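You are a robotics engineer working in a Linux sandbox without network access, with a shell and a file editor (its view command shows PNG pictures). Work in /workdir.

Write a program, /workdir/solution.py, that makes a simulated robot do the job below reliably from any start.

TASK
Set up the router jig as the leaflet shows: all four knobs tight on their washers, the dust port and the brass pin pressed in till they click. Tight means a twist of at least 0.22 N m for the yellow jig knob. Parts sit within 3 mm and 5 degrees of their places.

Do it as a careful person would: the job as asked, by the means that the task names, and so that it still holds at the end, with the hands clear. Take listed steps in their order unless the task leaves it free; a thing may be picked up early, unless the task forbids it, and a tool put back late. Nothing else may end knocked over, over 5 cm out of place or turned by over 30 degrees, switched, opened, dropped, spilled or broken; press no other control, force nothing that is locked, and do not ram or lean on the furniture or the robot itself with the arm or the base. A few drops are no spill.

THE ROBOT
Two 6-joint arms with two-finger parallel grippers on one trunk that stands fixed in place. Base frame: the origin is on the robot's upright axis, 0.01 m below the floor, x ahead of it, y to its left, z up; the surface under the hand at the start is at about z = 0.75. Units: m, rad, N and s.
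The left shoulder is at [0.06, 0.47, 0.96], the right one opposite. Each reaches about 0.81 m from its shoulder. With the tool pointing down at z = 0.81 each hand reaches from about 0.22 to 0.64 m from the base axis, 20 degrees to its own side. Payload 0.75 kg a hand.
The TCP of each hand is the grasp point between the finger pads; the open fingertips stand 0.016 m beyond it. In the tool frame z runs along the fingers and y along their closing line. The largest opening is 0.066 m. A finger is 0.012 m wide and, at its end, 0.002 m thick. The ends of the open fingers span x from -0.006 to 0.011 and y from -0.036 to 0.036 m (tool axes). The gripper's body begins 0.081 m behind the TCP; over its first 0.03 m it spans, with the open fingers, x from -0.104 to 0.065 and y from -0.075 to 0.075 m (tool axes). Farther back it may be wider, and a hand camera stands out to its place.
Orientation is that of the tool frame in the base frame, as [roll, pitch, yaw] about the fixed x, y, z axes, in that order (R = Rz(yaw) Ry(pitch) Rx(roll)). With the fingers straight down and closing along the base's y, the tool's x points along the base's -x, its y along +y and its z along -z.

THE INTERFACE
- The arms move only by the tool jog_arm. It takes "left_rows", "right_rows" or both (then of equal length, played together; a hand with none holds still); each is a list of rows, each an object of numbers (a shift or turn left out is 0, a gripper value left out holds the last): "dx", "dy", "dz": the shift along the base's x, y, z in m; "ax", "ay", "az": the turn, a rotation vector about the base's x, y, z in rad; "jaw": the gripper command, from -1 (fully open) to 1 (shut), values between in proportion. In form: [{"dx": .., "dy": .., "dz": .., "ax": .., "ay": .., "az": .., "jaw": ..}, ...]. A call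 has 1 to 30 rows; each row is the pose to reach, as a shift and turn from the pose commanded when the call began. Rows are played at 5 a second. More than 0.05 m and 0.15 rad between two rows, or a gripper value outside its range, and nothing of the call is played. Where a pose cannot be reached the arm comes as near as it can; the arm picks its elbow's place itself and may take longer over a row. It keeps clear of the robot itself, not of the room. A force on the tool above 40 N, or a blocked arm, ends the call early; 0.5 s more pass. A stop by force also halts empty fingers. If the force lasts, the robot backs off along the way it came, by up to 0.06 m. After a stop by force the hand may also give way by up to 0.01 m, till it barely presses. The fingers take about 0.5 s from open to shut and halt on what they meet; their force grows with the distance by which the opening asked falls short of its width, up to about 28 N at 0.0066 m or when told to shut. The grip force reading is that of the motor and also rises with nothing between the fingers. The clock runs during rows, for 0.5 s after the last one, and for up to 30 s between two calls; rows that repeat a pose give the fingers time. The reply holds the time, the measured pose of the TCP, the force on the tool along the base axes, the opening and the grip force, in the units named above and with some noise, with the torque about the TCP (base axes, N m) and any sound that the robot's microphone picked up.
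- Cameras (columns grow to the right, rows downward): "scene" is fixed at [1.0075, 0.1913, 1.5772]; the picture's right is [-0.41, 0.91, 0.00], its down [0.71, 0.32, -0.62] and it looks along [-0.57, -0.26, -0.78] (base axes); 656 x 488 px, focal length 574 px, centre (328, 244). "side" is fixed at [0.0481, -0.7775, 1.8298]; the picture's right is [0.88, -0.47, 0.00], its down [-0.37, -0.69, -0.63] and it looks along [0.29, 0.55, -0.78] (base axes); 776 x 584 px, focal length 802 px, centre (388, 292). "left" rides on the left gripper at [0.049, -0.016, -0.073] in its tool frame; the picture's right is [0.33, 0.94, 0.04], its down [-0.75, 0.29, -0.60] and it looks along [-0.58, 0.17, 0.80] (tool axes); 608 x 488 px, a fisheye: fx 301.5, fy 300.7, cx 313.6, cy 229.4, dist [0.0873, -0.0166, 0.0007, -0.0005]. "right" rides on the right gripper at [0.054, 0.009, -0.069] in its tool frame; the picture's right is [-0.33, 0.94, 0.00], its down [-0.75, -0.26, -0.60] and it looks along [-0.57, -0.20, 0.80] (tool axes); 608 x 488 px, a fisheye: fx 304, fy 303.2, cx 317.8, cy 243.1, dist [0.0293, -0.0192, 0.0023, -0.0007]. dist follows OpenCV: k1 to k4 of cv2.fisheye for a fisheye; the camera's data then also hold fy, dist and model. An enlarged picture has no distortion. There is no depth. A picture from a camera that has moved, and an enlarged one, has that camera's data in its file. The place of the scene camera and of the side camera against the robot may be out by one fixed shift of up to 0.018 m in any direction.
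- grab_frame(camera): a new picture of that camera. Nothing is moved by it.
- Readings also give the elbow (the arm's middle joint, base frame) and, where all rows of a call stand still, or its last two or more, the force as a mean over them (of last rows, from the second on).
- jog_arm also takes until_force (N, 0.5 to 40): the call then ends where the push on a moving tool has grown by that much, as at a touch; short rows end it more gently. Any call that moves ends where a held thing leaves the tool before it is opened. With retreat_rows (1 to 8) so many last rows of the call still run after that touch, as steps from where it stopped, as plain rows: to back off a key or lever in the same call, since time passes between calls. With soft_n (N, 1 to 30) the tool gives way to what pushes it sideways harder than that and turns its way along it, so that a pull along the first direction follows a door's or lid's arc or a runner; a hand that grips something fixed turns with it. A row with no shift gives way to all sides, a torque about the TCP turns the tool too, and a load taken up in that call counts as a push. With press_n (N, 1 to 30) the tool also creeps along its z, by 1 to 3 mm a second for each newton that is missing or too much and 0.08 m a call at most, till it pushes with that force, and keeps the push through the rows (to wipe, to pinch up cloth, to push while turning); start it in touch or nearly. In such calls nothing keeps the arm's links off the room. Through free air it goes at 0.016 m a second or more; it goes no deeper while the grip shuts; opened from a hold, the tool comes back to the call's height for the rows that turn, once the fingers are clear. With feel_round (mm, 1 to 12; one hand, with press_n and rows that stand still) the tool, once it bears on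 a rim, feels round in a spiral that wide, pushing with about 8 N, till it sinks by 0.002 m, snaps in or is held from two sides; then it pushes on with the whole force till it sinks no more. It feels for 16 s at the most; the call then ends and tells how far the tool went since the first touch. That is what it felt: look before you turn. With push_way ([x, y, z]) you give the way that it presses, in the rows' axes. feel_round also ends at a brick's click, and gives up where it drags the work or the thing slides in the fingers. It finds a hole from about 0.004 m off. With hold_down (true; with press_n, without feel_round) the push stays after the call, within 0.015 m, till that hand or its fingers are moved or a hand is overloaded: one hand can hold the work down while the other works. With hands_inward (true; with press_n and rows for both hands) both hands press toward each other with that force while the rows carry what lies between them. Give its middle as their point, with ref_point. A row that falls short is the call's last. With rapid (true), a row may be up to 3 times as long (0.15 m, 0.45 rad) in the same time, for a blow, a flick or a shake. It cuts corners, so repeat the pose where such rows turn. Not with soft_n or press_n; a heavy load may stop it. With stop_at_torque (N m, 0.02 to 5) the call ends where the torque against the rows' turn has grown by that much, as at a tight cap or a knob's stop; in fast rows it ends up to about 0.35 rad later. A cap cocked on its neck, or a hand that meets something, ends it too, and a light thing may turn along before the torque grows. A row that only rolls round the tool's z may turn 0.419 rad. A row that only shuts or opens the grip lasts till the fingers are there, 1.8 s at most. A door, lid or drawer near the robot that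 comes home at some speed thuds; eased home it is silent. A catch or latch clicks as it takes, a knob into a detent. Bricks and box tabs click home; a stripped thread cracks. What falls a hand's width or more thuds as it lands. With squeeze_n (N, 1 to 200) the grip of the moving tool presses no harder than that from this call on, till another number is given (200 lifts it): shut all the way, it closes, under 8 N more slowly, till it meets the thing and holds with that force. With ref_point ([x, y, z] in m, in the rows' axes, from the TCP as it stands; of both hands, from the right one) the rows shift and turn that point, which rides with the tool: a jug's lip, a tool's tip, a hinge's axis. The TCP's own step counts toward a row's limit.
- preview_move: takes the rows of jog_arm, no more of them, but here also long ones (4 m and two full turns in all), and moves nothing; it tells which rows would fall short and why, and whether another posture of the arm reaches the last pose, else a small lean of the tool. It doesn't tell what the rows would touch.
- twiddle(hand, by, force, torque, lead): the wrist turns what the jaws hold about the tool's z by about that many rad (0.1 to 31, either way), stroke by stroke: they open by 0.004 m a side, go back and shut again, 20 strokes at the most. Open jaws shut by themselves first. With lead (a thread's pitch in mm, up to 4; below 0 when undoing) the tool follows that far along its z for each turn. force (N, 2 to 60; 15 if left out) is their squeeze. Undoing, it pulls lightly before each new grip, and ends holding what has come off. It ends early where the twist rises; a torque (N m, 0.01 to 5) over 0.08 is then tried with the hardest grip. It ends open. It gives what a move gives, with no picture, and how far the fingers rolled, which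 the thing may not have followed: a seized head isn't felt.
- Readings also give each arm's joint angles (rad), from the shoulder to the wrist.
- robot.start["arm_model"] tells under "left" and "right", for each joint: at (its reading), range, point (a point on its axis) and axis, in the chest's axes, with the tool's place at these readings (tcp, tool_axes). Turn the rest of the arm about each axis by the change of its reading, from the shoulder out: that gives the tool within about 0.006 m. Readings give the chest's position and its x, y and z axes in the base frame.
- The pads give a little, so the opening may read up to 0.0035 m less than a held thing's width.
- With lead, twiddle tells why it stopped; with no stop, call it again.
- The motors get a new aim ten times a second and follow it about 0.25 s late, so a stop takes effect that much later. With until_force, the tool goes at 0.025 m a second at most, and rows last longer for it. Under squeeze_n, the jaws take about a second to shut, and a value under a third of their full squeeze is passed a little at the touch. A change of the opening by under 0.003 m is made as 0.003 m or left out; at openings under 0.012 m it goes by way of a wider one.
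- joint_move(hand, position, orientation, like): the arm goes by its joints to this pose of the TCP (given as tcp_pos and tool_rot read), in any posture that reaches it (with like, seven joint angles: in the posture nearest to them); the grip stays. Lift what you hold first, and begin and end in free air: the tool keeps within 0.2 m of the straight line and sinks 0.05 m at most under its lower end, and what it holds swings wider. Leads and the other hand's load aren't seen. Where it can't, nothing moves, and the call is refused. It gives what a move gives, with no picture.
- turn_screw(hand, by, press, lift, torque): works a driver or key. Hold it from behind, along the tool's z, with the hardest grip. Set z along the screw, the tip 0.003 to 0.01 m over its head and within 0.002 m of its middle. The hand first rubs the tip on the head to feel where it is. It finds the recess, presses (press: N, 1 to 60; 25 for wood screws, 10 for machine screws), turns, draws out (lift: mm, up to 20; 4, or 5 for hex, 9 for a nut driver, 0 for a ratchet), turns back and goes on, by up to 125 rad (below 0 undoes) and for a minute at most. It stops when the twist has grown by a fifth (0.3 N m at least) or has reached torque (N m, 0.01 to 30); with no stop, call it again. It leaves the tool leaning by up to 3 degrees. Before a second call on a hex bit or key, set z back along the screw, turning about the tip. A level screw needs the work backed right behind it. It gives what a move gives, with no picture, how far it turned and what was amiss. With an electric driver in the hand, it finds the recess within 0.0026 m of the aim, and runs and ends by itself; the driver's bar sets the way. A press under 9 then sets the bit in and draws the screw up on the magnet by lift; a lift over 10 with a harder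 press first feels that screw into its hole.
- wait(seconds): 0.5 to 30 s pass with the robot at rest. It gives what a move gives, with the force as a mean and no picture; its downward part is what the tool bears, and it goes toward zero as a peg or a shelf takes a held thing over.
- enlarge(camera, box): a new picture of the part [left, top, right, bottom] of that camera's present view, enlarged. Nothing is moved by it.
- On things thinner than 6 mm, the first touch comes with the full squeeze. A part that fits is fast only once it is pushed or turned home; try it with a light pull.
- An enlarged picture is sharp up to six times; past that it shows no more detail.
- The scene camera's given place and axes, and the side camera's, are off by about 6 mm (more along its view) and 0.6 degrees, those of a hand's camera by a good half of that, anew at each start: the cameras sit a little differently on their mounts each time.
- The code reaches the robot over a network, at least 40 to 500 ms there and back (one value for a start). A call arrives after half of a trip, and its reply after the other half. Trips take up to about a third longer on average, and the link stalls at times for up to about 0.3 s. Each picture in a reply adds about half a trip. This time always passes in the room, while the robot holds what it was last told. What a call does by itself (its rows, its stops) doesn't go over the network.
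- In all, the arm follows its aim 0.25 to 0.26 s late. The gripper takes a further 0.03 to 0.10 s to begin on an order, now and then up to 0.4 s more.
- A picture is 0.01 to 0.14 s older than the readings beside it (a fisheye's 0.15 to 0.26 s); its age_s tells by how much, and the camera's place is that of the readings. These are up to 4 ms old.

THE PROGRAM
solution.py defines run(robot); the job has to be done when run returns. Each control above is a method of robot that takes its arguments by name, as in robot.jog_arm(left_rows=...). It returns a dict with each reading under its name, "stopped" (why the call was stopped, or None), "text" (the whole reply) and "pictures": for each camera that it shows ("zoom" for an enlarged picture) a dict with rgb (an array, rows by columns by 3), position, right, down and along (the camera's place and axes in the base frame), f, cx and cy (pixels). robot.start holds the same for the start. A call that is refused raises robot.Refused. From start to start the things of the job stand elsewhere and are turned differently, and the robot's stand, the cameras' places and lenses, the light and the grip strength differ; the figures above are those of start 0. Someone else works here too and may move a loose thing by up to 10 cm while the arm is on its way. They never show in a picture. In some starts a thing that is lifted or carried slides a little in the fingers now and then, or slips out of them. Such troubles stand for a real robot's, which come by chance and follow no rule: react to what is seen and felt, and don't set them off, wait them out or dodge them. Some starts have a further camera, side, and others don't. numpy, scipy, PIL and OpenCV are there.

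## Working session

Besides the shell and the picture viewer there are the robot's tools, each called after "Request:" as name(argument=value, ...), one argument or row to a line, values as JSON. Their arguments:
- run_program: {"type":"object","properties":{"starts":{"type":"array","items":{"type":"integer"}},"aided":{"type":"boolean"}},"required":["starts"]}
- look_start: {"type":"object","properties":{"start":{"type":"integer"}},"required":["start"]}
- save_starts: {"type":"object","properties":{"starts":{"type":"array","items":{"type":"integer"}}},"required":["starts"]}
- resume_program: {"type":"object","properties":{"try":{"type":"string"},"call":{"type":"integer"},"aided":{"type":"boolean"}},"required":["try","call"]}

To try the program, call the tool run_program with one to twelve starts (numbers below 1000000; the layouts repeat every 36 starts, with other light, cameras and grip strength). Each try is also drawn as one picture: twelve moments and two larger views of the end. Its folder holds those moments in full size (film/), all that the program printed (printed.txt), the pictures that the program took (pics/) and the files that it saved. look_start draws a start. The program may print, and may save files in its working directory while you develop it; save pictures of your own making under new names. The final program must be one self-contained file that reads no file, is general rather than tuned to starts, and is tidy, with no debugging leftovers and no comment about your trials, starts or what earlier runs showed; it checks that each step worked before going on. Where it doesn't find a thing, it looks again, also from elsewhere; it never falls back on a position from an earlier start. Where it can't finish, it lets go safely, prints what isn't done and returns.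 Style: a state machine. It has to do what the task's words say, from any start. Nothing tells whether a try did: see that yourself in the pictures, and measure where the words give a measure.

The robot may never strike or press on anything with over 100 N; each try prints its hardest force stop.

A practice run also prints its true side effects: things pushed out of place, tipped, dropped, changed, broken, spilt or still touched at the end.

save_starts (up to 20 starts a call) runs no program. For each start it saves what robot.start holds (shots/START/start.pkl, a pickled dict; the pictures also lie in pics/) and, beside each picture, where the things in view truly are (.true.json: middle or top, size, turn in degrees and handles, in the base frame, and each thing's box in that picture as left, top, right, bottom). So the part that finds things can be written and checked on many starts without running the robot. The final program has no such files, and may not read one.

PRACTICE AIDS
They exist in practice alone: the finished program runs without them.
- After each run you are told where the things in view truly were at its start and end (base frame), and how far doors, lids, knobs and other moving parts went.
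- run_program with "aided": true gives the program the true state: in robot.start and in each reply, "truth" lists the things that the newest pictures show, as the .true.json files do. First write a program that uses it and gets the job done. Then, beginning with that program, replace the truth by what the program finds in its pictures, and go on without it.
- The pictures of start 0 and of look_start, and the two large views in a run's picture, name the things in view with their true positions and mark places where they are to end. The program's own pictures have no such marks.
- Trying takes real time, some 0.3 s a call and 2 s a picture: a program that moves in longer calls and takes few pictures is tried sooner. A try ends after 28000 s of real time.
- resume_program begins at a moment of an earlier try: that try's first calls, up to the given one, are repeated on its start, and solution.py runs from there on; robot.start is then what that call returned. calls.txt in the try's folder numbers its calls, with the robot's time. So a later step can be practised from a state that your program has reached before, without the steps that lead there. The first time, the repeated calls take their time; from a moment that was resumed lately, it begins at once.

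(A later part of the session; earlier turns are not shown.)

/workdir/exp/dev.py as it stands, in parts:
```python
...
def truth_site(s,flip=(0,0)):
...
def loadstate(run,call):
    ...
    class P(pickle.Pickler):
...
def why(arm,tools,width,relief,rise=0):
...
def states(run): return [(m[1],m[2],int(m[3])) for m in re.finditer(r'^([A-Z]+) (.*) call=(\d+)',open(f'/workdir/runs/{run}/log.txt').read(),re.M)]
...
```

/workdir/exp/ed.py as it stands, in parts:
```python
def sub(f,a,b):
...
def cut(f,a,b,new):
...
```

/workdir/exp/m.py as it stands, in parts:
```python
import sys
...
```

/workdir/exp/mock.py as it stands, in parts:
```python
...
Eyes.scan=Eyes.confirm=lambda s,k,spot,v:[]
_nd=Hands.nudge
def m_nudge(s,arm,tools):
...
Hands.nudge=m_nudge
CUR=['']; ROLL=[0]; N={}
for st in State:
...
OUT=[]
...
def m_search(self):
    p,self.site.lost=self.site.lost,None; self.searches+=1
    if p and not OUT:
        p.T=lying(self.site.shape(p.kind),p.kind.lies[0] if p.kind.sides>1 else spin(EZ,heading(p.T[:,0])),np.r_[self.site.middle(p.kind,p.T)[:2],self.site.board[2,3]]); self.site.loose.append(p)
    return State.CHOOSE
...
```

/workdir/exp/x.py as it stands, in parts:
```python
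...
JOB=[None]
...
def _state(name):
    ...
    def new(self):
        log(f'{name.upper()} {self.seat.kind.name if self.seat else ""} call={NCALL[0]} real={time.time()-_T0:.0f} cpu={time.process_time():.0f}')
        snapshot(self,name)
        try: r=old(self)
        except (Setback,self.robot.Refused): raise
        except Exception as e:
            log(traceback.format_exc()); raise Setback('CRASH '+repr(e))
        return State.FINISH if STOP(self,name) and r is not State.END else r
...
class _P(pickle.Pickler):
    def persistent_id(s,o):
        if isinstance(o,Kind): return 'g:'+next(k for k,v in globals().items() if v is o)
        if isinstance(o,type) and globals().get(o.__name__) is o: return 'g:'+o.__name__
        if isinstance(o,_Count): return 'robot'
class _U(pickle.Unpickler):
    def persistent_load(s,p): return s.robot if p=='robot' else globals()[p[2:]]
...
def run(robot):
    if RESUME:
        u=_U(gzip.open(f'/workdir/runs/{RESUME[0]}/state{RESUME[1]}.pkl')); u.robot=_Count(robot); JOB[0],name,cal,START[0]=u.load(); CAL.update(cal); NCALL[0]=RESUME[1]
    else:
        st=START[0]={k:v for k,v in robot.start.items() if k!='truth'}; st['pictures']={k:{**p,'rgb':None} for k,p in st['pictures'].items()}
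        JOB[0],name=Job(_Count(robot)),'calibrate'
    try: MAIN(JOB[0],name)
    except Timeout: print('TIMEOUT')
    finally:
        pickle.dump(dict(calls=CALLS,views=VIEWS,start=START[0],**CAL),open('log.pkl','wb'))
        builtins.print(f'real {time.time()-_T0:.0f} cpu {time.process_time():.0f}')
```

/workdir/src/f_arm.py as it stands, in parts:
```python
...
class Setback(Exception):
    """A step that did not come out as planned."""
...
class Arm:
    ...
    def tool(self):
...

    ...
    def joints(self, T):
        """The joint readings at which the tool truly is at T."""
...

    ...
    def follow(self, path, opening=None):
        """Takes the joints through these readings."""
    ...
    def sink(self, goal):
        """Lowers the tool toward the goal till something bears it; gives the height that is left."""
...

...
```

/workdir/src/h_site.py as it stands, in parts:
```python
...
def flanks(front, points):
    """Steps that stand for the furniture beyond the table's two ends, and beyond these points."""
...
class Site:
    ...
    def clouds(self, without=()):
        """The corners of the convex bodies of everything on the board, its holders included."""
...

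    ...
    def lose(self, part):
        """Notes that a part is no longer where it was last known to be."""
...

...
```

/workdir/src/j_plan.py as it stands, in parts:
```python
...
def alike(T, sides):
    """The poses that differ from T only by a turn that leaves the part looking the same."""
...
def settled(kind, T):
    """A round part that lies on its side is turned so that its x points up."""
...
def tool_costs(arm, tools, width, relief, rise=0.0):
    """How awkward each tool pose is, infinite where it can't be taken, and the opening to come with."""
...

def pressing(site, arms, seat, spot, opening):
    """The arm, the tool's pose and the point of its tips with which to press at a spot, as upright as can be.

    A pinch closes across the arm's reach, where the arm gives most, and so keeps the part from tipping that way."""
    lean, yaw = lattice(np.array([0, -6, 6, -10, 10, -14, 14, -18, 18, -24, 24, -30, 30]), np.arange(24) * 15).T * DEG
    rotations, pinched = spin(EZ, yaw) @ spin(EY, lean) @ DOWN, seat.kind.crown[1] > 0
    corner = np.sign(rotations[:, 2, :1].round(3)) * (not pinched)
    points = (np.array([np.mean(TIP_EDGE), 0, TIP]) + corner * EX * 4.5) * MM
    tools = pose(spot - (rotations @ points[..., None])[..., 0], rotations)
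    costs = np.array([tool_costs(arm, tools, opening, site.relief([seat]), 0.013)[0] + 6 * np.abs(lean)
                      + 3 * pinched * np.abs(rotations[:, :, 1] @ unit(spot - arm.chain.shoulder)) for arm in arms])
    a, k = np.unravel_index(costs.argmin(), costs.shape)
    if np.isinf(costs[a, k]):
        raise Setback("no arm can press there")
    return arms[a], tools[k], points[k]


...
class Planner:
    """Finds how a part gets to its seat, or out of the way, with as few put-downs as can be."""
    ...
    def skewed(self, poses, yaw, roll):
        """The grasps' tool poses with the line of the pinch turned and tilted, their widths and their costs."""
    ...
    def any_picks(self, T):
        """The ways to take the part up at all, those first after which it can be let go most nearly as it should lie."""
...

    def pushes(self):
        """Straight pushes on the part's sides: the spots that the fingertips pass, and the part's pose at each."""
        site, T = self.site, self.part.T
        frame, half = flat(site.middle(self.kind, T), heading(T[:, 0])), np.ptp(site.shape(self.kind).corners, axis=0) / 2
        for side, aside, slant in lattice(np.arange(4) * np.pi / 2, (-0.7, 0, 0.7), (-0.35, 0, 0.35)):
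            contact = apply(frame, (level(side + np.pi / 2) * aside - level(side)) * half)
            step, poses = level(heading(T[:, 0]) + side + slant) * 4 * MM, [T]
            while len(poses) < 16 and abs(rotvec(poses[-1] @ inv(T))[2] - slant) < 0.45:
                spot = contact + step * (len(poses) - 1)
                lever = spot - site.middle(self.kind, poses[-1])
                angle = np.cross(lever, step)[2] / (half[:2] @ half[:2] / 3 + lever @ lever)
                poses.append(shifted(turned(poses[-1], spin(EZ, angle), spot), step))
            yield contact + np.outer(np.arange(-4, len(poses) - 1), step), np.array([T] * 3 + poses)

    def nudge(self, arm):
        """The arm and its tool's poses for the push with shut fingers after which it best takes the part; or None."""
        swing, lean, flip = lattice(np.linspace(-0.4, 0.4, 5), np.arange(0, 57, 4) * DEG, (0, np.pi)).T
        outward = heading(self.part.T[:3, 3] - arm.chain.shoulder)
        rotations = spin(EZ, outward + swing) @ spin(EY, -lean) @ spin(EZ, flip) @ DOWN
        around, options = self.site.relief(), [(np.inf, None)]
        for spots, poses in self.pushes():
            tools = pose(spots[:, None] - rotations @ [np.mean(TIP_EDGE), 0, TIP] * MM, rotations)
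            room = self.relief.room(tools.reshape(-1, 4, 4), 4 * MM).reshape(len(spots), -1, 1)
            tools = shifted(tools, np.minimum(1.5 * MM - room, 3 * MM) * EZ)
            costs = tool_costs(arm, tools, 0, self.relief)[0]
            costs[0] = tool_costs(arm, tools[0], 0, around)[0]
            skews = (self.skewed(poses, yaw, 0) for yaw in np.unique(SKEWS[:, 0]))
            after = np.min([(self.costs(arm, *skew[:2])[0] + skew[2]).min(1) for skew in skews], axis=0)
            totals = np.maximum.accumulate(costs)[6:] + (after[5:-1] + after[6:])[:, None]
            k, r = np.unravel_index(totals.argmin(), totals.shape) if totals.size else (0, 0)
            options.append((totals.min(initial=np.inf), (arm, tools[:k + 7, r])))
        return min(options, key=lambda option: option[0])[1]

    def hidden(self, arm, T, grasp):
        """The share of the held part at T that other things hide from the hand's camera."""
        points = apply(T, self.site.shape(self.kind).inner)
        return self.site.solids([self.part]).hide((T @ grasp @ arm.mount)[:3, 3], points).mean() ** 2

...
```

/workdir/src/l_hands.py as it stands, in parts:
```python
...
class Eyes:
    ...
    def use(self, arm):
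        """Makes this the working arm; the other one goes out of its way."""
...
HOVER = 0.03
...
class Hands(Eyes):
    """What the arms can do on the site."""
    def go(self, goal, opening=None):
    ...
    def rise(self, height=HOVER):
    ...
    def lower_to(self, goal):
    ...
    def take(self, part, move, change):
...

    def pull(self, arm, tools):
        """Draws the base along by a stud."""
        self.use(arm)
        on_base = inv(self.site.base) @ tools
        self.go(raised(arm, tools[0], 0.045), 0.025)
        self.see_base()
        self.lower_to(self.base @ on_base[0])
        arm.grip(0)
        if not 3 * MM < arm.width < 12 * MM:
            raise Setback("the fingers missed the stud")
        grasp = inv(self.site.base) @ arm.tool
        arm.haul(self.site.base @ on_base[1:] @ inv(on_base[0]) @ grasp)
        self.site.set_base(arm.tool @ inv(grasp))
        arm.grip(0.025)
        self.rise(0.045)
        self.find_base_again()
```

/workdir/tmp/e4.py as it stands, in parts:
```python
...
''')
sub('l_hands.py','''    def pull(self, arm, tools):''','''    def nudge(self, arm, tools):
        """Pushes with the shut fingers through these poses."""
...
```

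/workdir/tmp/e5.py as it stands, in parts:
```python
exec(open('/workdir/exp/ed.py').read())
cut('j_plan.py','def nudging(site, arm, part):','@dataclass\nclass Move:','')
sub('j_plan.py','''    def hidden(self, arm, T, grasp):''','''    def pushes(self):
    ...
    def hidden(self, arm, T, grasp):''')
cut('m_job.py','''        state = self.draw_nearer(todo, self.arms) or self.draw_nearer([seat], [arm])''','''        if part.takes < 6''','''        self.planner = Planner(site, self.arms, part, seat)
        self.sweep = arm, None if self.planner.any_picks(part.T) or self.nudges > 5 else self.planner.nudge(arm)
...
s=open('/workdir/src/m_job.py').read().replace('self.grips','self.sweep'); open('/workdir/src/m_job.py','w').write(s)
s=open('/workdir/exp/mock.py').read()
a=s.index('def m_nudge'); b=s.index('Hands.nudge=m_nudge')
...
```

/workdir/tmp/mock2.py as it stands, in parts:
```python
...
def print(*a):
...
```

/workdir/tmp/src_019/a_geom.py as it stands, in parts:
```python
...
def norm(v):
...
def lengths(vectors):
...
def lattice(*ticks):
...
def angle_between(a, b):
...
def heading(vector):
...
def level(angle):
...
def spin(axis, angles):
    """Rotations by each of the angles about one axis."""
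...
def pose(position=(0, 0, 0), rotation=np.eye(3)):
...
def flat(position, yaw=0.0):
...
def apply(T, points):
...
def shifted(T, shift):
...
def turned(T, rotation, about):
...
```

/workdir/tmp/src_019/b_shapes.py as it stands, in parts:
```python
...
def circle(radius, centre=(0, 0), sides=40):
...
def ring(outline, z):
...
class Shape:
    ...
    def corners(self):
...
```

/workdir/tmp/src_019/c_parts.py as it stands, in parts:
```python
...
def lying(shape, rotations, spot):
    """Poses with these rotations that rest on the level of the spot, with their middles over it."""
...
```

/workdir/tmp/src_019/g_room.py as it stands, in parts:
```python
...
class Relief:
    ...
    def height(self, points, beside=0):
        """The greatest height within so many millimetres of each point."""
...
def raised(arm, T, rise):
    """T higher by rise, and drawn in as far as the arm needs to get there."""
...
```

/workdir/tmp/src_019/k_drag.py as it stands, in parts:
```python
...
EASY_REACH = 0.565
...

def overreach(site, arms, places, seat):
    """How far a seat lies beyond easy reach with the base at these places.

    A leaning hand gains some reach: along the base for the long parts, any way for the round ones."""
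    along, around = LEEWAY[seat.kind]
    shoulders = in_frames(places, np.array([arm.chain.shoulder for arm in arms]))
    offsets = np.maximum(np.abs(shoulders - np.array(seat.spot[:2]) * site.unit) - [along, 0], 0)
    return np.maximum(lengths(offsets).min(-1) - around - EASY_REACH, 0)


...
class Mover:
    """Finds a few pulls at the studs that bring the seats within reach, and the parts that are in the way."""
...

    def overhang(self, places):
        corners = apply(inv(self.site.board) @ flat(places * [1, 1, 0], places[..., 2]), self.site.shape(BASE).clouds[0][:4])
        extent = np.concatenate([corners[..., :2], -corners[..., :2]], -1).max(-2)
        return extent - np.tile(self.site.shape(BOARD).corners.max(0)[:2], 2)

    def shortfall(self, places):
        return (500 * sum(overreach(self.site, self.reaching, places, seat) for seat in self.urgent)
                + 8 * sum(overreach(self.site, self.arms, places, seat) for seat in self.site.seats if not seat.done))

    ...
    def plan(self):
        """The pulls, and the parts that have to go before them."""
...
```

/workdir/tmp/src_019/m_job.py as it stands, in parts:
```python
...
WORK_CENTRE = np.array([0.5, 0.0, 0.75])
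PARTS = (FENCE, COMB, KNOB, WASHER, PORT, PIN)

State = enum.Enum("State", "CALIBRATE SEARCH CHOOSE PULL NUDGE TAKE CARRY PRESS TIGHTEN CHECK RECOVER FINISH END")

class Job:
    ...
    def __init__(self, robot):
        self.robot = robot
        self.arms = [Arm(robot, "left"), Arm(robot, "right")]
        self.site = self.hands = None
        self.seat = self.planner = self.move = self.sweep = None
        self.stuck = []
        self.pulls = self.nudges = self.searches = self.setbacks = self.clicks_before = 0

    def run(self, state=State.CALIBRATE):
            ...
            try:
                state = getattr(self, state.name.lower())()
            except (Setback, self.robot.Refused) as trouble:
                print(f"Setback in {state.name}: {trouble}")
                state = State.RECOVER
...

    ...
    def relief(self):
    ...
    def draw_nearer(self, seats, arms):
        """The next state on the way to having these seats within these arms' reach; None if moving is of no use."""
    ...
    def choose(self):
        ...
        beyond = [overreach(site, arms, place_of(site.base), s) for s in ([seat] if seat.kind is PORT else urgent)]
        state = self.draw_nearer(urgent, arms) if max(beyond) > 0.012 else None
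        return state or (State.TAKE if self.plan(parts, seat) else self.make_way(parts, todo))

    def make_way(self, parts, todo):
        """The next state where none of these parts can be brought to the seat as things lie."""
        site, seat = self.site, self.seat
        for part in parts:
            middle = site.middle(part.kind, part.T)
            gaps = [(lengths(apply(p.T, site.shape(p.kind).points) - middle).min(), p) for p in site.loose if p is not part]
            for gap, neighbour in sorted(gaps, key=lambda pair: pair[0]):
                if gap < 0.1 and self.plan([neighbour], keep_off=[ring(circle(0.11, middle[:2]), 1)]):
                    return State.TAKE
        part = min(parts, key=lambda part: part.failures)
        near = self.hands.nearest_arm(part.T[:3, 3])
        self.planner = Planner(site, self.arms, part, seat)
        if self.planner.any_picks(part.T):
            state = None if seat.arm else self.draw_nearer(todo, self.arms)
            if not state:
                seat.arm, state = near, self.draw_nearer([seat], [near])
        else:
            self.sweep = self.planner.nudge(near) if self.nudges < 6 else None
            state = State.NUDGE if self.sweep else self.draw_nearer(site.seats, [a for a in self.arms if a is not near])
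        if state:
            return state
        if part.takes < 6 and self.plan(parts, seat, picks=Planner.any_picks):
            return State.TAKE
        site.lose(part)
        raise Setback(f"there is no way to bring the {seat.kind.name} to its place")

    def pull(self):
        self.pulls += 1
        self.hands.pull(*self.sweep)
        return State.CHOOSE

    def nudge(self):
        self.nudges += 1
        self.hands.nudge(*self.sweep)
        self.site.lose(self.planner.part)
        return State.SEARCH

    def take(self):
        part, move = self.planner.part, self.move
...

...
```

Request:
resume_program(
  try="019_start32",
  call=684,
  aided=true,
)

```text
start 32: the program crashed; ended at 1117 s after 1 calls; force stops 0; side effects: rjig knob2 is still touched; picture: runs/020_start32/film.png
truly, at the start (base frame, m): router jig base middle [0.552, -0.004, 0.785], turned 92.0 degrees; beech jig fence middle [0.388, 0.053, 0.763], turned 92.0 degrees; red feather comb middle [0.428, 0.483, 0.748], turned -23.0 degrees; red feather comb middle [0.628, 0.315, 0.753], turned 101.0 degrees; thick nylon washer middle [0.686, -0.273, 0.739], turned 172.0 degrees; thick nylon washer middle [0.456, -0.322, 0.749], turned 166.0 degrees; thick nylon washer middle [0.373, -0.33, 0.749], turned 19.0 degrees; thick nylon washer middle [0.324, -0.19, 0.739], turned 15.0 degrees; yellow jig knob middle [0.558, -0.262, 0.755], turned -84.0 degrees; yellow jig knob middle [0.506, -0.209, 0.755], turned 109.0 degrees; yellow jig knob middle [0.315, -0.072, 0.746], turned 45.0 degrees; yellow jig knob middle [0.606, -0.306, 0.755], turned -117.0 degrees; dust port middle [0.579, 0.382, 0.757], turned -113.0 degrees; brass starting pin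 middle [0.359, 0.285, 0.751], turned -63.0 degrees; router jig parts board middle [0.486, 0.057, 0.745], turned -88.0 degrees
truly, at the end (base frame, m): router jig base middle [0.399, 0.102, 0.785], turned 104.0 degrees; beech jig fence middle [0.35, 0.089, 0.785], turned 104.0 degrees; red feather comb middle [0.44, 0.042, 0.778], turned 105.0 degrees; red feather comb middle [0.408, 0.169, 0.776], turned 104.0 degrees; thick nylon washer middle [0.445, 0.064, 0.791], turned -143.0 degrees; thick nylon washer middle [0.374, -0.011, 0.81], turned -135.0 degrees; thick nylon washer middle [0.323, 0.189, 0.807], turned 167.0 degrees; thick nylon washer middle [0.413, 0.191, 0.789], turned 43.0 degrees; yellow jig knob middle [0.558, -0.262, 0.755], turned -84.0 degrees; yellow jig knob middle [0.506, -0.209, 0.755], turned 109.0 degrees; yellow jig knob middle [0.324, 0.188, 0.833], turned 14.0 degrees; yellow jig knob middle [0.606, -0.306, 0.755], turned -117.0 degrees; dust port middle [0.345, 0.088, 0.816], turned 144.0 degrees; brass starting pin middle [0.425, -0.019, 0.779], turned -105.0 degrees; router jig parts board middle [0.486, 0.057, 0.745], turned -88.0 degrees
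Traceback (most recent call last):
  File "solution.py", line 5, in run
    if ("knob" in t["name"] or "washer" in t["name"]) and m[0]<0.35 and m[1]>0.15: print({k:v for k,v in t.items() if k!='box'})
                                                          ~^^^
TypeError: 'NoneType' object is not subscriptable
```

```bash
cd /workdir && grep -n "mover from\|base now\|^board\|^cal" runs/019_start32/log.txt | cut -c1-220; cat > tmp/t8.py <<'EOF'
exec(open('/workdir/exp/dev.py').read())
import glob
for d in sorted(glob.glob('/workdir/runs/01[789]_start*')):
    r=d.split('/')[-1]; J=loadstate(r,states(r)[-1][2]); s=int(r.split('start')[1]); B=truth_site(s,(0,0)).board
    if not J.site: continue
    M=Mover(J.site,J.arms,[],J.arms,[])
    print(r[-7:],'over',round(M.overhang(M.start).max()*1e3),'board err',((J.site.board-B)[:2,3]*1e3).round(),round(((heading(J.site.board[:,0])-heading(B[:,0]))/DEG+180)%360-180,1),end=' | ')
EOF
python3 tmp/t8.py
```

```text
2:cal 0.9378503126938414 [556.7  -1.1 766.2] 91.88670573503312 [10, 10] 2 [ -0.6   5.   -3.9 -15.6  -5.7  -7.1   2.   -1.6   0.   -1.4   3.9  -2.6] [-25.3   2.1  -4.7  72.  -11.8  20.5  -1.7   3.    2.1  -0.9   7.2   2.1
3:board 0.81 [490.5  59.2 743. ] -87.54024839228418
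196:    mover from [556.6  -1.5  91.8] [((-52, -38), [489.0, 71.0, 89.0]), ((-52, -38), [443.0, 146.0, 91.0])] []
202:    base now [474.5  69.8 100.5]
204:    mover from [474.5  69.8 100.5] [((-52, -38), [413.0, 110.0, 96.0])] []
210:    base now [404.8 104.6 104. ]
754:    mover from [402.8 105.1 104.2] [] []
755:    mover from [402.8 105.1 104.2] [] []
770:    mover from [402.8 105.1 104.2] [] []
_start0 over -59 board err [4. 2.] 0.7 | _start1 over 0 board err [-1. -1.] -0.2 | start11 over -50 board err [ 4. -2.] -0.3 | start13 over -15 board err [ 3. -4.] -0.6 | _start2 over 5 board err [ 3. -4.] -0.9 | start21 over -21 board err [6. 2.] -0.1 | start26 over -24 board err [5. 5.] -0.1 | start30 over -4 board err [ 8. -4.] 0.0 | _start4 over 3 board err [ 3. -1.] -0.2 | _start6 over 4 board err [3. 8.] 1.3 | _start7 over 8 board err [ 6. -4.] -0.2 | start10 over -71 board err [ 3. -3.] -0.0 | start12 over -14 board err [ 1. -9.] -1.5 | start13 over 6 board err [ 3. -6.] -0.5 | start15 over -68 board err [-1. -2.] -0.8 | start16 over -36 board err [-2. -1.] -0.5 | start17 over -29 board err [-5. -1.] 0.6 | start19 over 10 board err [-2. -5.] -0.1 | start20 over -12 board err [8. 4.] 0.9 | start22 over -27 board err [-2.  5.] -179.5 | start23 over 1 board err [4. 4.] 1.0 | start25 over 14 board err [6. 4.] 0.4 | start27 over 5 board err [-1.  4.] 0.3 | start14 over -53 board err [ 5. -2.] 0.3 | start24 over -44 board err [-4. -2.] -0.6 | start28 over -59 board err [-4.  0.] 0.3 | start29 over 8 board err [-3. -3.] -0.8 | start30 over 2 board err [ 9. -2.] 0.2 | start31 over 5 board err [-4. -2.] -0.4 | start32 over 32 board err [4. 2.] 0.5 | start33 over -11 board err [-2. -2.] 0.0 | start34 over -53 board err [4. 7.] 1.0 | start35 over -21 board err [-4. -6.] -1.1 | _start8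 over -2 board err [ 7. -2.] 0.2 | _start9 over -19 board err [-2.  1.] 0.4 | 
```

```bash
cd /workdir && grep -n "id brass\|plan \|nudge\|NUDGE" runs/019_start30/log.txt | head -30 | cut -c1-150; cat > tmp/t8.py <<'EOF'
exec(open('/workdir/exp/dev.py').read())
J=loadstate('019_start30',322); site=J.site
p=[p for p in site.loose if p.kind is PIN][0]; print(p.T.round(3), site.board[2,3]); P=Planner(site,J.arms,p,J.seat); poses=alike(settled(p.kind,p.T),p.kind.sides)
print(why(J.arms[0],np.array([P.skewed(poses,*k)[0] for k in SKEWS]),P.widths[0],P.relief))
EOF
python3 tmp/t8.py;  grep -n "plan comb\|mover from\|base now\|NUDGE\|id comb" runs/019_start8/log.txt | head -40 | cut -c1-200
```

```text
59:   #11 id brass pin sup=0.77 tint=0.87 at=[424.7 109.  740.7] tilt=92 h=-7.0
88:    plan brass pin seat NONE
89:    plan comb park left 1.0 at [420.  162.8 745.8] lean 25 open 63
98:    plan brass pin seat NONE
99:    plan fence park right 2.3 at [353.1 -35.8 745.9] lean 0 open 44
108:    plan brass pin seat NONE
109:    plan dust port park left 0.6 at [363.2 187.6 760.6] lean 6 open 37
118:    plan brass pin seat NONE
120:    plan washer park right 0.3 at [ 340.7 -268.7  745.6] lean 5 open 46
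129:    plan brass pin seat NONE
131:    plan washer park right 0.7 at [ 356.  -211.   745.8] lean 1 open 38
140:    plan brass pin seat NONE
149:    plan brass pin seat NONE
158:    plan brass pin seat NONE
160:    plan brass pin seat NONE
166:   #31 id brass pin sup=0.83 tint=0.93 at=[429.6 111.9 751.2] tilt=89 h=-0.7
169:    plan brass pin seat left 8.2 at [429.5 111.9 751.9] lean 1 open 25
178:    plan brass pin seat left 3.4 at [412.6 138.8 752.2] lean 40 open 22
222:    plan fence seat right 0.2 at [ 514.7 -353.2  745.1] lean 0 open 44
248:    plan dust port seat right 4.9 at [321.8 -14.7 760.5] lean 39 open 37
290:    plan comb seat left 6.9 at [369.2 253.5 745.5] lean 0 open 63
299:    plan comb seat right 0.1 at [337.2  -5.9 745.3] lean 5 open 63
321:    plan comb seat left 10.6 at [559.9 322.  746. ] lean 0 open 60
330:    plan comb seat right 0.1 at [336.4  -6.  745.3] lean 5 open 63
352:    plan washer seat right 0.1 at [ 560.7 -399.4  745. ] lean 5 open 38
374:    plan washer seat right 0.2 at [ 291.9 -359.9  746.1] lean 2 open 38
396:    plan washer seat right 0.5 at [ 628.6 -277.4  735.9] lean 11 open 38
418:    plan washer seat right 1.5 at [ 639.5 -183.6  736.1] lean 28 open 38
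449:    plan knob seat right 0.1 at [ 367.1 -383.8  745. ] lean 0 open 46
521:    plan knob seat right 0.3 at [ 442.7 -371.5  745.9] lean 2 open 46
[[ 0.03 -0.19  0.98  0.43]
 [-0.06 -0.98 -0.19  0.11]
 [ 1.   -0.06 -0.04  0.75]
 [ 0.    0.    0.    1.  ]] 0.7452937095153142
('left', [126000, 31100, 15780, 11914, 10417], [[-2.0, 20.0, 55.0], [-2.0, 20.0, 45.0]])
51:   #10 id comb sup=0.88 tint=0.87 at=[657.   70.9 741.5] tilt=12 h=-1.9
63:   #13 id comb sup=0.85 tint=0.94 at=[489.1 498.2 736.5] tilt=0 h=0.5
66:    mover from [544.2  27.7 -97. ] [((-110, 55), [513.0, -36.0, -104.0])] ['washer']
76:    mover from [544.2  27.7 -97. ] [((-110, 55), [513.0, -36.0, -104.0])] []
82:    base now [ 506.   -43.4 -103.9]
211:    mover from [ 507.   -43.3 -104.5] [((-52, -38), [432.0, 12.0, -93.0])] []
217:    base now [428.   18.  -88.5]
219:    plan comb seat left 1.0 at [488.9 498.4 736. ] lean 15 open 62
245:    plan comb seat NONE
246:    mover from [429.9  16.7 -88.5] [((-52, -38), [464.0, -73.0, -79.0]), ((88, -38), [424.0, -162.0, -85.0]), ((-52, -38), [427.0, -185.0, -81.0])] ['knob', 'washer', 'washer', 'knob']
256:    plan comb seat NONE
257:    mover from [429.9  16.7 -88.5] [((-52, -38), [464.0, -73.0, -79.0]), ((88, -38), [424.0, -162.0, -85.0]), ((-52, -38), [427.0, -185.0, -81.0])] ['knob', 'washer', 'knob']
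267:    plan comb seat NONE
268:    mover from [429.9  16.7 -88.5] [((-52, -38), [464.0, -73.0, -79.0]), ((88, -38), [424.0, -162.0, -85.0]), ((-52, -38), [427.0, -185.0, -81.0])] ['knob', 'knob']
278:    plan comb seat NONE
279:    mover from [429.9  16.7 -88.5] [((-52, -38), [464.0, -73.0, -79.0]), ((88, -38), [424.0, -162.0, -85.0]), ((-52, -38), [427.0, -185.0, -81.0])] ['knob']
289:    plan comb seat NONE
290:    mover from [429.9  16.7 -88.5] [((-52, -38), [464.0, -73.0, -79.0]), ((88, -38), [424.0, -162.0, -85.0]), ((-52, -38), [427.0, -185.0, -81.0])] []
296:    base now [467.7 -67.3 -75. ]
298:    mover from [467.7 -67.3 -75. ] [((110, 55), [415.0, -33.0, -87.0])] []
304:    base now [406.8 -32.5 -85.8]
306:    plan comb seat NONE
307:    mover from [406.8 -32.5 -85.8] [((-52, -38), [441.0, -121.0, -75.0]), ((88, -38), [427.0, -182.0, -77.0])] []
313:    base now [ 439.8 -117.6  -70.7]
315:    mover from [ 439.8 -117.6  -70.7] [((88, -38), [430.0, -23.0, -81.0])] []
321:    base now [428.  -21.9 -84.4]
323:    plan comb seat NONE
324:    mover from [428.  -21.9 -84.4] [((-52, -38), [458.0, -99.0, -75.0]), ((88, -38), [436.0, -196.0, -77.0])] []
330:    base now [459.5 -94.3 -71.8]
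332:    mover from [459.5 -94.3 -71.8] [((-52, -38), [434.0, -30.0, -81.0])] []
338:    base now [431.4 -32.1 -83.9]
340:    plan comb seat NONE
341:    mover from [431.4 -32.1 -83.9] [((-52, -38), [461.0, -109.0, -74.0]), ((88, -38), [429.0, -187.0, -81.0])] []
347:    base now [ 463.2 -108.   -72.6]
349:    mover from [ 463.2 -108.   -72.6] [((-52, -38), [429.0, -21.0, -85.0])] []
355:    base now [425.5 -22.8 -87.6]
357:    plan comb seat NONE
358:    mover from [425.5 -22.8 -87.6] [((-52, -38), [459.0, -112.0, -77.0]), ((88, -38), [425.0, -190.0, -84.0])] []
364:    base now [ 461.8 -110.   -75.3]
366:    mover from [ 461.8 -110.   -75.3] [((88, -38), [429.0, -188.0, -82.0])] []
```

```bash
cd /workdir && grep -n "def nearest_arm" -A3 src/l_hands.py; cat > tmp/ed5.py <<'EOF'
exec(open('/workdir/exp/ed.py').read())
cut('j_plan.py','    def pushes(self):','    def hidden(self','''    def drag(self, arm):
        """The arm and its tool's poses for drawing the part nearer with the shut fingertips on its top; or None."""
        site, T, shape = self.site, self.part.T, self.site.shape(self.kind)
        size = np.ptp(shape.corners, axis=0)
        ends = site.middle(self.kind, T) + np.outer((-0.28, 0.28), T[:3, size.argmax()] * size.max())
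        spot = min(ends, key=lambda end: norm(end - arm.chain.shoulder))
        spot[2], outward = site.relief().height(spot), heading(spot - arm.chain.shoulder)
        lean, flip = lattice(np.arange(0, 57, 4) * DEG, (0, np.pi)).T
        rotations = spin(EZ, outward) @ spin(EY, -lean) @ spin(EZ, flip) @ DOWN
        options = [(np.inf, None)]
        for swing in np.linspace(-1.05, 1.05, 7):
            shifts = -np.outer(np.linspace(0, 0.07, 8), level(outward + swing))[:, None]
            if self.relief.height(apply(T, shape.points) + shifts, 6).max() < site.board[2, 3] + MM:
                tools = pose(spot + shifts - (rotations @ lowest_tips(rotations)[..., None])[..., 0], rotations)
                costs = tool_costs(arm, shifted(tools, -EZ * 5 * MM), 0, self.relief)[0].max(0) + abs(swing)
                options.append((costs.min(), (arm, tools[:, costs.argmin()])))
        return min(options, key=lambda option: option[0])[1]

''')
sub('j_plan.py','''def pressing(site''','''def lowest_tips(rotations):
    """The point of the shut fingertips that touches first from above, for each rotation of the tool."""
    return (np.array([np.mean(TIP_EDGE), 0, TIP]) - np.sign(rotations[:, 2, :1].round(3)) * EX * 4.5) * MM


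def pressing(site''')
cut('l_hands.py','    def nudge(self','    def pull(self','''    def drag(self, arm, tools):
        """Bears on a part with the shut fingertips and draws it along through these poses."""
        self.use(arm)
        self.go(raised(arm, tools[0], HOVER), 4 * MM)
        self.lower_to(shifted(tools[0], EZ * 6 * MM))
        touch = arm.sink(shifted(tools[0], -EZ * 0.014)) - 0.014
        arm.follow(arm.joints(shifted(tools, EZ * (touch - 0.012))))
        self.rise()

''')
cut('m_job.py','''        state = self.draw_nearer(urgent, arms) if max(beyond)''','    def take(self):','''        state = self.draw_nearer(urgent, arms) if max(beyond) > 0.012 else None
        if state or self.plan(parts, seat):
            return state or State.TAKE
        part = min(parts, key=lambda part: part.failures)
        if seat.setbacks:
            state = self.clear_round(parts) or self.make_way(part, todo)
        if not state:
            site.lose(part)
            raise Setback(f"as the {seat.kind.name} seems to lie, there is no way to bring it to its place")
        return state

    def clear_round(self, parts):
        """The state that takes a close neighbour of one of these parts away; None if there is none to take."""
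        site = self.site
        for part in parts:
            middle = site.middle(part.kind, part.T)
            gaps = [(lengths(apply(p.T, site.shape(p.kind).points) - middle).min(), p) for p in site.loose if p is not part]
            for gap, neighbour in sorted(gaps, key=lambda pair: pair[0]):
                if gap < 0.1 and self.plan([neighbour], keep_off=[ring(circle(0.11, middle[:2]), 1)]):
                    return State.TAKE
        return None

    def make_way(self, part, todo):
        """The state that moves the part or the base so that the one can get to the other; None if nothing helps."""
        seat = self.seat
        near, far = sorted(self.arms, key=lambda arm: norm(arm.chain.shoulder - part.T[:3, 3]))
        self.planner = Planner(self.site, self.arms, part, seat)
        within_grasp = self.planner.any_picks(part.T)
        self.sweep = None if within_grasp or self.drags > 5 else self.planner.drag(near)
        state = State.DRAG if self.sweep else None if seat.arm else self.draw_nearer(todo, self.arms)
        if not state:
            seat.arm = near if within_grasp else far
            state = self.draw_nearer([seat], [seat.arm])
        if not state and part.takes < 6 and self.plan([part], seat, picks=Planner.any_picks):
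            return State.TAKE
        return state

    def pull(self):
        self.pulls += 1
        self.hands.pull(*self.sweep)
        return State.CHOOSE

    def drag(self):
        self.drags += 1
        self.hands.drag(*self.sweep)
        self.site.lose(self.planner.part)
        return State.SEARCH

''')
sub('m_job.py','PULL NUDGE','PULL DRAG')
sub('m_job.py','self.pulls = self.nudges =','self.pulls = self.drags =')
sub('k_drag.py','''    """How far a seat lies beyond easy reach with the base at these places.
''','''    """How far a seat lies beyond easy reach, or beyond the board's support, with the base at these places.
''')
sub('k_drag.py','''    offsets = np.maximum(np.abs(shoulders - np.array(seat.spot[:2]) * site.unit) - [along, 0], 0)
    return np.maximum(lengths(offsets).min(-1) - around - EASY_REACH, 0)
''','''    spot = np.array(seat.spot) * site.unit
    offsets = np.maximum(np.abs(shoulders - spot[:2]) - [along, 0], 0)
    unborne = overhang(site, places, spot[None]).max(-1) + 0.008
    return np.maximum(lengths(offsets).min(-1) - around - EASY_REACH, 0) + 3 * np.maximum(unborne, 0)
''')
sub('k_drag.py','''def overreach(site''','''def overhang(site, places, points):
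    """How far these points of the base stand out over each of the board's four edges."""
    points = apply(inv(site.board) @ flat(places * [1, 1, 0], places[..., 2]), points)[..., :2]
    return np.concatenate([points, -points], -1).max(-2) - np.tile(site.shape(BOARD).corners.max(0)[:2], 2)


def overreach(site''')
cut('k_drag.py','    def overhang(self, places):','    def shortfall(','''    def overhang(self, places):
        return overhang(self.site, places, self.site.shape(BASE).clouds[0][:4])

''')
sub('m_job.py','''            except (Setback, self.robot.Refused) as trouble:
                print(f"Setback in {state.name}''','''            except self.troubles as trouble:
                print(f"Setback in {state.name}''')
sub('m_job.py','''            except (Setback, self.robot.Refused) as trouble:''','''            except self.troubles as trouble:''')
sub('m_job.py','''        self.robot = robot
''','''        self.troubles = Setback, robot.Refused, ArithmeticError, LookupError, ValueError
''')
s=open('/workdir/exp/x.py').read().replace("except (Setback,self.robot.Refused): raise","except self.troubles[:2]: raise").replace("NCALL[0]=RESUME[1]\n","NCALL[0]=RESUME[1]\n        JOB[0].troubles=(Setback,robot.Refused,ArithmeticError,LookupError,ValueError); JOB[0].__dict__.setdefault('drags',0)\n")
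s=s.replace("        if isinstance(o,_Count): return 'robot'","        if isinstance(o,_Count): return 'robot'\n        if isinstance(o,type) and o.__name__=='Refused': return 'g:Setback'")
open('/workdir/exp/x.py','w').write(s)
s=open('/workdir/exp/mock.py').read(); a=s.index('_nd=Hands.nudge'); b=s.index("CUR=['']")
s=s[:a]+'''_nd=Hands.drag
def m_drag(s,arm,tools):
    _nd(s,arm,tools); p=J.planner.part; t=apply(tools,np.array([[np.mean(TIP_EDGE),0,TIP]])*MM)[:,0]; half=np.ptp(J.site.shape(p.kind).corners,axis=0)/2
    for spot,step in zip(t,np.diff(t,axis=0)):
        lever=(spot-J.site.middle(p.kind,p.T))*[1,1,0]; p.T=shifted(turned(p.T,spin(EZ,.3*np.cross(lever,step)[2]/(half[:2]@half[:2]/3+lever@lever)),spot),step)
    builtins.print('drag',arm.name,(t[[0,-1]]*1e3).round().tolist(),J.site.middle(p.kind,p.T)*1e3,round(heading(p.T[:,0])/DEG),'lean',round(angle_between(tools[0,:3,2],-EZ)/DEG))
Hands.drag=m_drag
'''+s[b:]
s=s.replace("""    if p and not OUT:
        p.T=lying(""","""    if p and OUT and OUT[-1].startswith('CHOOSE'):
        self.searches-=1; self.site.loose.append(p)
        if self.seat.setbacks<2: OUT.pop()
    elif p and not OUT:
        p.T=lying(""").replace("there is no way to bring the","seems to lie, there is no way to bring it to its place")
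open('/workdir/exp/mock.py','w').write(s)
EOF
python3 tmp/ed5.py; sed -n '/^def pressing/,/^$/p' src/j_plan.py | head -3; grep -n "corner = \|points = (np.array" src/j_plan.py; grep -n "^TIP\|TIP_EDGE =" src/*.py; for k in 1 2; do (python3 exp/mock.py $k 8 & python3 exp/mock.py $((k+3)) 8; wait) | cut -c1-250; done
```

```text
59:    def nearest_arm(self, point):
60-        return min(self.arms, key=lambda arm: norm(arm.chain.shoulder - point) - 0.04 * (arm is self.arm))
61-
62-    @property
def pressing(site, arms, seat, spot, opening):
    """The arm, the tool's pose and the point of its tips with which to press at a spot, as upright as can be.

55:    corner = np.sign(rotations[:, 2, :1].round(3)) * (not pinched)
56:    points = (np.array([np.mean(TIP_EDGE), 0, TIP]) + corner * EX * 4.5) * MM
src/c_parts.py:83:TIP, TIP_EDGE = 16.9, (-0.85, 9.3)Traceback (most recent call last):
  File "/workdir/src/m_job.py", line 24, in run
    state = getattr(self, state.name.lower())()
  File "/workdir/exp/mock.py", line 38, in new
    def new(self): CUR[0]=name; N[name]=N.get(name,0)+1; return old(self)
                                                                ~~~^^^^^^
  File "/workdir/src/m_job.py", line 160, in choose
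    raise Setback(f"as the {seat.kind.name} seems to lie, there is no way to bring it to its place")
Setback: as the comb seems to lie, there is no way to bring it to its place

During handling of the above exception, another exception occurred:

Traceback (most recent call last):
  File "/workdir/exp/mock.py", line 74, in <module>
    J.run(); builtins.print(s,f"takes={N.get('take')} pulls={N.get('pull')} {time.time()-t:.0f}s",OUT[:3],OUT[-1] if len(OUT)>3 else '',flush=True)
    ~~~~~^^
  File "/workdir/src/m_job.py", line 26, in run
    print(f"Setback in {state.name}: {trouble}")
    ~~~~~^^^^^^^^^^^^^^^^^^^^^^^^^^^^^^^^^^^^^^^
  File "/workdir/exp/mock.py", line 44, in print
    if 'Setback' in a[0] and not OUT: os.makedirs('/workdir/runs/mock',exist_ok=True); savestate(J,f'/workdir/runs/mock/state{s}.pkl'); plan_img(J.site)
                                                                                       ~~~~~~~~~^^^^^^^^^^^^^^^^^^^^^^^^^^^^^^^^^^^^^^
  File "<string>", line 84, in savestate
  File "<string>", line 82, in persistent_id
AttributeError: 'Job' object has no attribute 'robot'
Traceback (most recent call last):
  File "/workdir/src/m_job.py", line 24, in run
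    state = getattr(self, state.name.lower())()
  File "/workdir/exp/mock.py", line 38, in new
    def new(self): CUR[0]=name; N[name]=N.get(name,0)+1; return old(self)
                                                                ~~~^^^^^^
  File "/workdir/src/m_job.py", line 160, in choose
    raise Setback(f"as the {seat.kind.name} seems to lie, there is no way to bring it to its place")
Setback: as the comb seems to lie, there is no way to bring it to its place

During handling of the above exception, another exception occurred:

Traceback (most recent call last):
  File "/workdir/exp/mock.py", line 74, in <module>
    J.run(); builtins.print(s,f"takes={N.get('take')} pulls={N.get('pull')} {time.time()-t:.0f}s",OUT[:3],OUT[-1] if len(OUT)>3 else '',flush=True)
    ~~~~~^^
  File "/workdir/src/m_job.py", line 26, in run
    print(f"Setback in {state.name}: {trouble}")
    ~~~~~^^^^^^^^^^^^^^^^^^^^^^^^^^^^^^^^^^^^^^^
  File "/workdir/exp/mock.py", line 44, in print
    if 'Setback' in a[0] and not OUT: os.makedirs('/workdir/runs/mock',exist_ok=True); savestate(J,f'/workdir/runs/mock/state{s}.pkl'); plan_img(J.site)
                                                                                       ~~~~~~~~~^^^^^^^^^^^^^^^^^^^^^^^^^^^^^^^^^^^^^^
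  File "<string>", line 84, in savestate
  File "<string>", line 82, in persistent_id
AttributeError: 'Job' object has no attribute 'robot'
Traceback (most recent call last):
  File "/workdir/src/m_job.py", line 24, in run
    state = getattr(self, state.name.lower())()
  File "/workdir/exp/mock.py", line 38, in new
    def new(self): CUR[0]=name; N[name]=N.get(name,0)+1; return old(self)
                                                                ~~~^^^^^^
  File "/workdir/src/m_job.py", line 160, in choose
    raise Setback(f"as the {seat.kind.name} seems to lie, there is no way to bring it to its place")
Setback: as the comb seems to lie, there is no way to bring it to its place

During handling of the above exception, another exception occurred:

Traceback (most recent call last):
  File "/workdir/exp/mock.py", line 74, in <module>
    J.run(); builtins.print(s,f"takes={N.get('take')} pulls={N.get('pull')} {time.time()-t:.0f}s",OUT[:3],OUT[-1] if len(OUT)>3 else '',flush=True)
    ~~~~~^^
  File "/workdir/src/m_job.py", line 26, in run
    print(f"Setback in {state.name}: {trouble}")
    ~~~~~^^^^^^^^^^^^^^^^^^^^^^^^^^^^^^^^^^^^^^^
  File "/workdir/exp/mock.py", line 44, in print
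    if 'Setback' in a[0] and not OUT: os.makedirs('/workdir/runs/mock',exist_ok=True); savestate(J,f'/workdir/runs/mock/state{s}.pkl'); plan_img(J.site)
                                                                                       ~~~~~~~~~^^^^^^^^^^^^^^^^^^^^^^^^^^^^^^^^^^^^^^
  File "<string>", line 84, in savestate
  File "<string>", line 82, in persistent_id
AttributeError: 'Job' object has no attribute 'robot'
Traceback (most recent call last):
  File "/workdir/src/m_job.py", line 24, in run
    state = getattr(self, state.name.lower())()
  File "/workdir/exp/mock.py", line 38, in new
    def new(self): CUR[0]=name; N[name]=N.get(name,0)+1; return old(self)
                                                                ~~~^^^^^^
  File "/workdir/src/m_job.py", line 160, in choose
    raise Setback(f"as the {seat.kind.name} seems to lie, there is no way to bring it to its place")
Setback: as the comb seems to lie, there is no way to bring it to its place

During handling of the above exception, another exception occurred:

Traceback (most recent call last):
  File "/workdir/exp/mock.py", line 74, in <module>
    J.run(); builtins.print(s,f"takes={N.get('take')} pulls={N.get('pull')} {time.time()-t:.0f}s",OUT[:3],OUT[-1] if len(OUT)>3 else '',flush=True)
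    ~~~~~^^
  File "/workdir/src/m_job.py", line 26, in run
    print(f"Setback in {state.name}: {trouble}")
    ~~~~~^^^^^^^^^^^^^^^^^^^^^^^^^^^^^^^^^^^^^^^
  File "/workdir/exp/mock.py", line 44, in print
    if 'Setback' in a[0] and not OUT: os.makedirs('/workdir/runs/mock',exist_ok=True); savestate(J,f'/workdir/runs/mock/state{s}.pkl'); plan_img(J.site)
                                                                                       ~~~~~~~~~^^^^^^^^^^^^^^^^^^^^^^^^^^^^^^^^^^^^^^
  File "<string>", line 84, in savestate
  File "<string>", line 82, in persistent_id
AttributeError: 'Job' object has no attribute 'robot'
```

```bash
cd /workdir && cat > tmp/ed5.py <<'EOF'
exec(open('/workdir/exp/ed.py').read())
sub('m_job.py','''        self.troubles = Setback, robot.Refused, ArithmeticError, LookupError, ValueError
''','''        self.robot = robot
''')
s=open('/workdir/src/m_job.py').read().replace("except self.troubles as","except (*TROUBLES, self.robot.Refused) as").replace("PORT, PIN)\n","PORT, PIN)\nTROUBLES = (Setback, ArithmeticError, LookupError, ValueError)\n",1)
open('/workdir/src/m_job.py','w').write(s)
s=open('/workdir/exp/x.py').read().replace("except self.troubles[:2]: raise","except (Setback,self.robot.Refused): raise").replace("JOB[0].troubles=(Setback,robot.Refused,ArithmeticError,LookupError,ValueError); ","")
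open('/workdir/exp/x.py','w').write(s)
EOF
python3 tmp/ed5.py; for k in 1 2; do (python3 exp/mock.py $k 8 & python3 exp/mock.py $((k+3)) 8; wait) 2>&1| tail -8 | cut -c1-250; done; grep -n "corner" tmp/src_017/j_plan.py | head -3; for d in runs/01[789]_start*; do awk '/^[A-Z]+ /{on=($0 ~ /^PRESS brass/); if(!on&&l){printf "%s:%s ", s,l; l=""}} on&&/push/{l="L"$NF"/"$2"N"}' s=${d##*start} $d/log.txt; done
```

```text
drag left [[665.0, 112.0, 767.0], [666.0, 182.0, 767.0]] [663.08 160.81 751.02] -89 lean 36
8 takes=16 pulls=3 50s ['The jig is set up.'] 
drag left [[665.0, 112.0, 767.0], [666.0, 182.0, 767.0]] [663.08 160.81 751.02] -89 lean 36
8 takes=17 pulls=3 52s ['The jig is set up.'] 
drag left [[665.0, 112.0, 767.0], [666.0, 182.0, 767.0]] [663.03 160.83 751.02] -89 lean 40
8 takes=16 pulls=3 49s ['The jig is set up.'] 
drag left [[665.0, 112.0, 767.0], [666.0, 182.0, 767.0]] [663.08 160.81 751.02] -89 lean 36
8 takes=17 pulls=3 50s ['The jig is set up.'] 
50:    corner = np.sign(rotations[:, 2, :1].round(3)) * (not pinched)
51:    points = (np.array([np.mean(TIP_EDGE), 0, TIP]) + corner * EX * 4.5) * MM
142:        top = apply(poses[0], self.site.shape(self.kind).corners)[:, 2].max()
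0:L0/14N 1:L0/20N 11:L0/20N 13:L0/23N 2:L0/20N 21:L6/23N 26:L14/17N 30:L6/20N 4:L0/23N 6:L6/20N 7:L10/14N 10:L0/17N 12:L6/23N 13:L0/20N 15:L0/14N 16:L0/23N 17:L0/17N 19:L6/20N 20:L10/20N 22:L10/17N 23:L0/32N 25:L0/20N 27:L6/17N 14:L0/20N 24:L0/14N 28:L0/20N 29:L6/26N 30:L0/20N 31:L6/20N 32:L6/17N 33:L0/14N 34:L14/14N 35:L0/17N 8:L10/29N 9:L0/23N 
```

```bash
cd /workdir && cat > tmp/ed5.py <<'EOF'
exec(open('/workdir/exp/ed.py').read())
cut('j_plan.py','def lowest_tips','def pressing(site','')
sub('j_plan.py','''        options = [(np.inf, None)]
        for swing''','''        tips = (rotations[..., 2] * TIP + rotations[..., 0] * np.where(rotations[:, 2:, 0] > 0, *TIP_EDGE)) * MM
        options = [(np.inf, None)]
        for swing''')
sub('j_plan.py','(rotations @ lowest_tips(rotations)[..., None])[..., 0]','tips')
EOF
python3 tmp/ed5.py; sed -n 243,245p runs/019_start8/log.txt; N=$(sed -n 244p runs/019_start8/log.txt | sed 's/.*call=\([0-9]*\).*/\1/'); cat > tmp/o.py <<EOF
LIMIT=1500
RESUME=('019_start8',$N)
def STOP(job,name): return job.site.seats[4].done
EOF
exp/build.sh exp/x.py exp/skip.py tmp/o.py
```

```text
>> The comb is in its place.
CHOOSE comb call=483 real=841 cpu=67
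    plan comb seat NONE
2781 solution.py
```

Request:
resume_program(
  try="019_start8",
  call=483,
  aided=true,
)

```text
start 8: the program ran to its end; ended at 1110 s after 192 calls; force stops 0; side effects: none; picture: runs/021_start8/film.png
truly, at the start (base frame, m): router jig base middle [0.536, 0.03, 0.788], turned -97.0 degrees; beech jig fence middle [0.402, 0.068, 0.766], turned 86.0 degrees; red feather comb middle [0.661, 0.091, 0.751], turned -92.0 degrees; red feather comb middle [0.46, 0.499, 0.746], turned 25.0 degrees; thick nylon washer middle [0.433, -0.213, 0.751], turned 169.0 degrees; thick nylon washer middle [0.403, -0.145, 0.751], turned 27.0 degrees; thick nylon washer middle [0.311, -0.279, 0.742], turned -118.0 degrees; thick nylon washer middle [0.314, -0.161, 0.742], turned 176.0 degrees; yellow jig knob middle [0.58, -0.274, 0.758], turned -104.0 degrees; yellow jig knob middle [0.653, -0.169, 0.749], turned -31.0 degrees; yellow jig knob middle [0.357, -0.249, 0.758], turned -34.0 degrees; yellow jig knob middle [0.503, -0.327, 0.758], turned 157.0 degrees; dust port middle [0.454, 0.268, 0.76], turned -7.0 degrees; brass starting pin middle [0.359, 0.355, 0.753], turned 51.0 degrees; router jig parts board middle [0.484, 0.043, 0.748], turned -90.0 degrees
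truly, at the end (base frame, m): router jig base middle [0.422, 0.02, 0.788], turned -88.0 degrees; beech jig fence middle [0.474, 0.021, 0.79], turned -88.0 degrees; red feather comb middle [0.394, 0.088, 0.779], turned -87.0 degrees; red feather comb middle [0.398, -0.044, 0.779], turned -88.0 degrees; thick nylon washer middle [0.433, -0.213, 0.751], turned 169.0 degrees; thick nylon washer middle [0.619, -0.319, 0.751], turned -18.0 degrees; thick nylon washer middle [0.311, -0.279, 0.742], turned -118.0 degrees; thick nylon washer middle [0.314, -0.161, 0.742], turned 176.0 degrees; yellow jig knob middle [0.58, -0.274, 0.758], turned -104.0 degrees; yellow jig knob middle [0.653, -0.169, 0.749], turned -31.0 degrees; yellow jig knob middle [0.357, -0.249, 0.758], turned -34.0 degrees; yellow jig knob middle [0.503, -0.327, 0.758], turned 157.0 degrees; dust port middle [0.477, 0.021, 0.82], turned 141.0 degrees; brass starting pin middle [0.424, 0.145, 0.781], turned 107.0 degrees
CHOOSE: as the comb seems to lie, there is no way to bring it to its place
Not done: washer, washer, washer, washer, knob, knob, knob, knob
real 969 cpu 30
```

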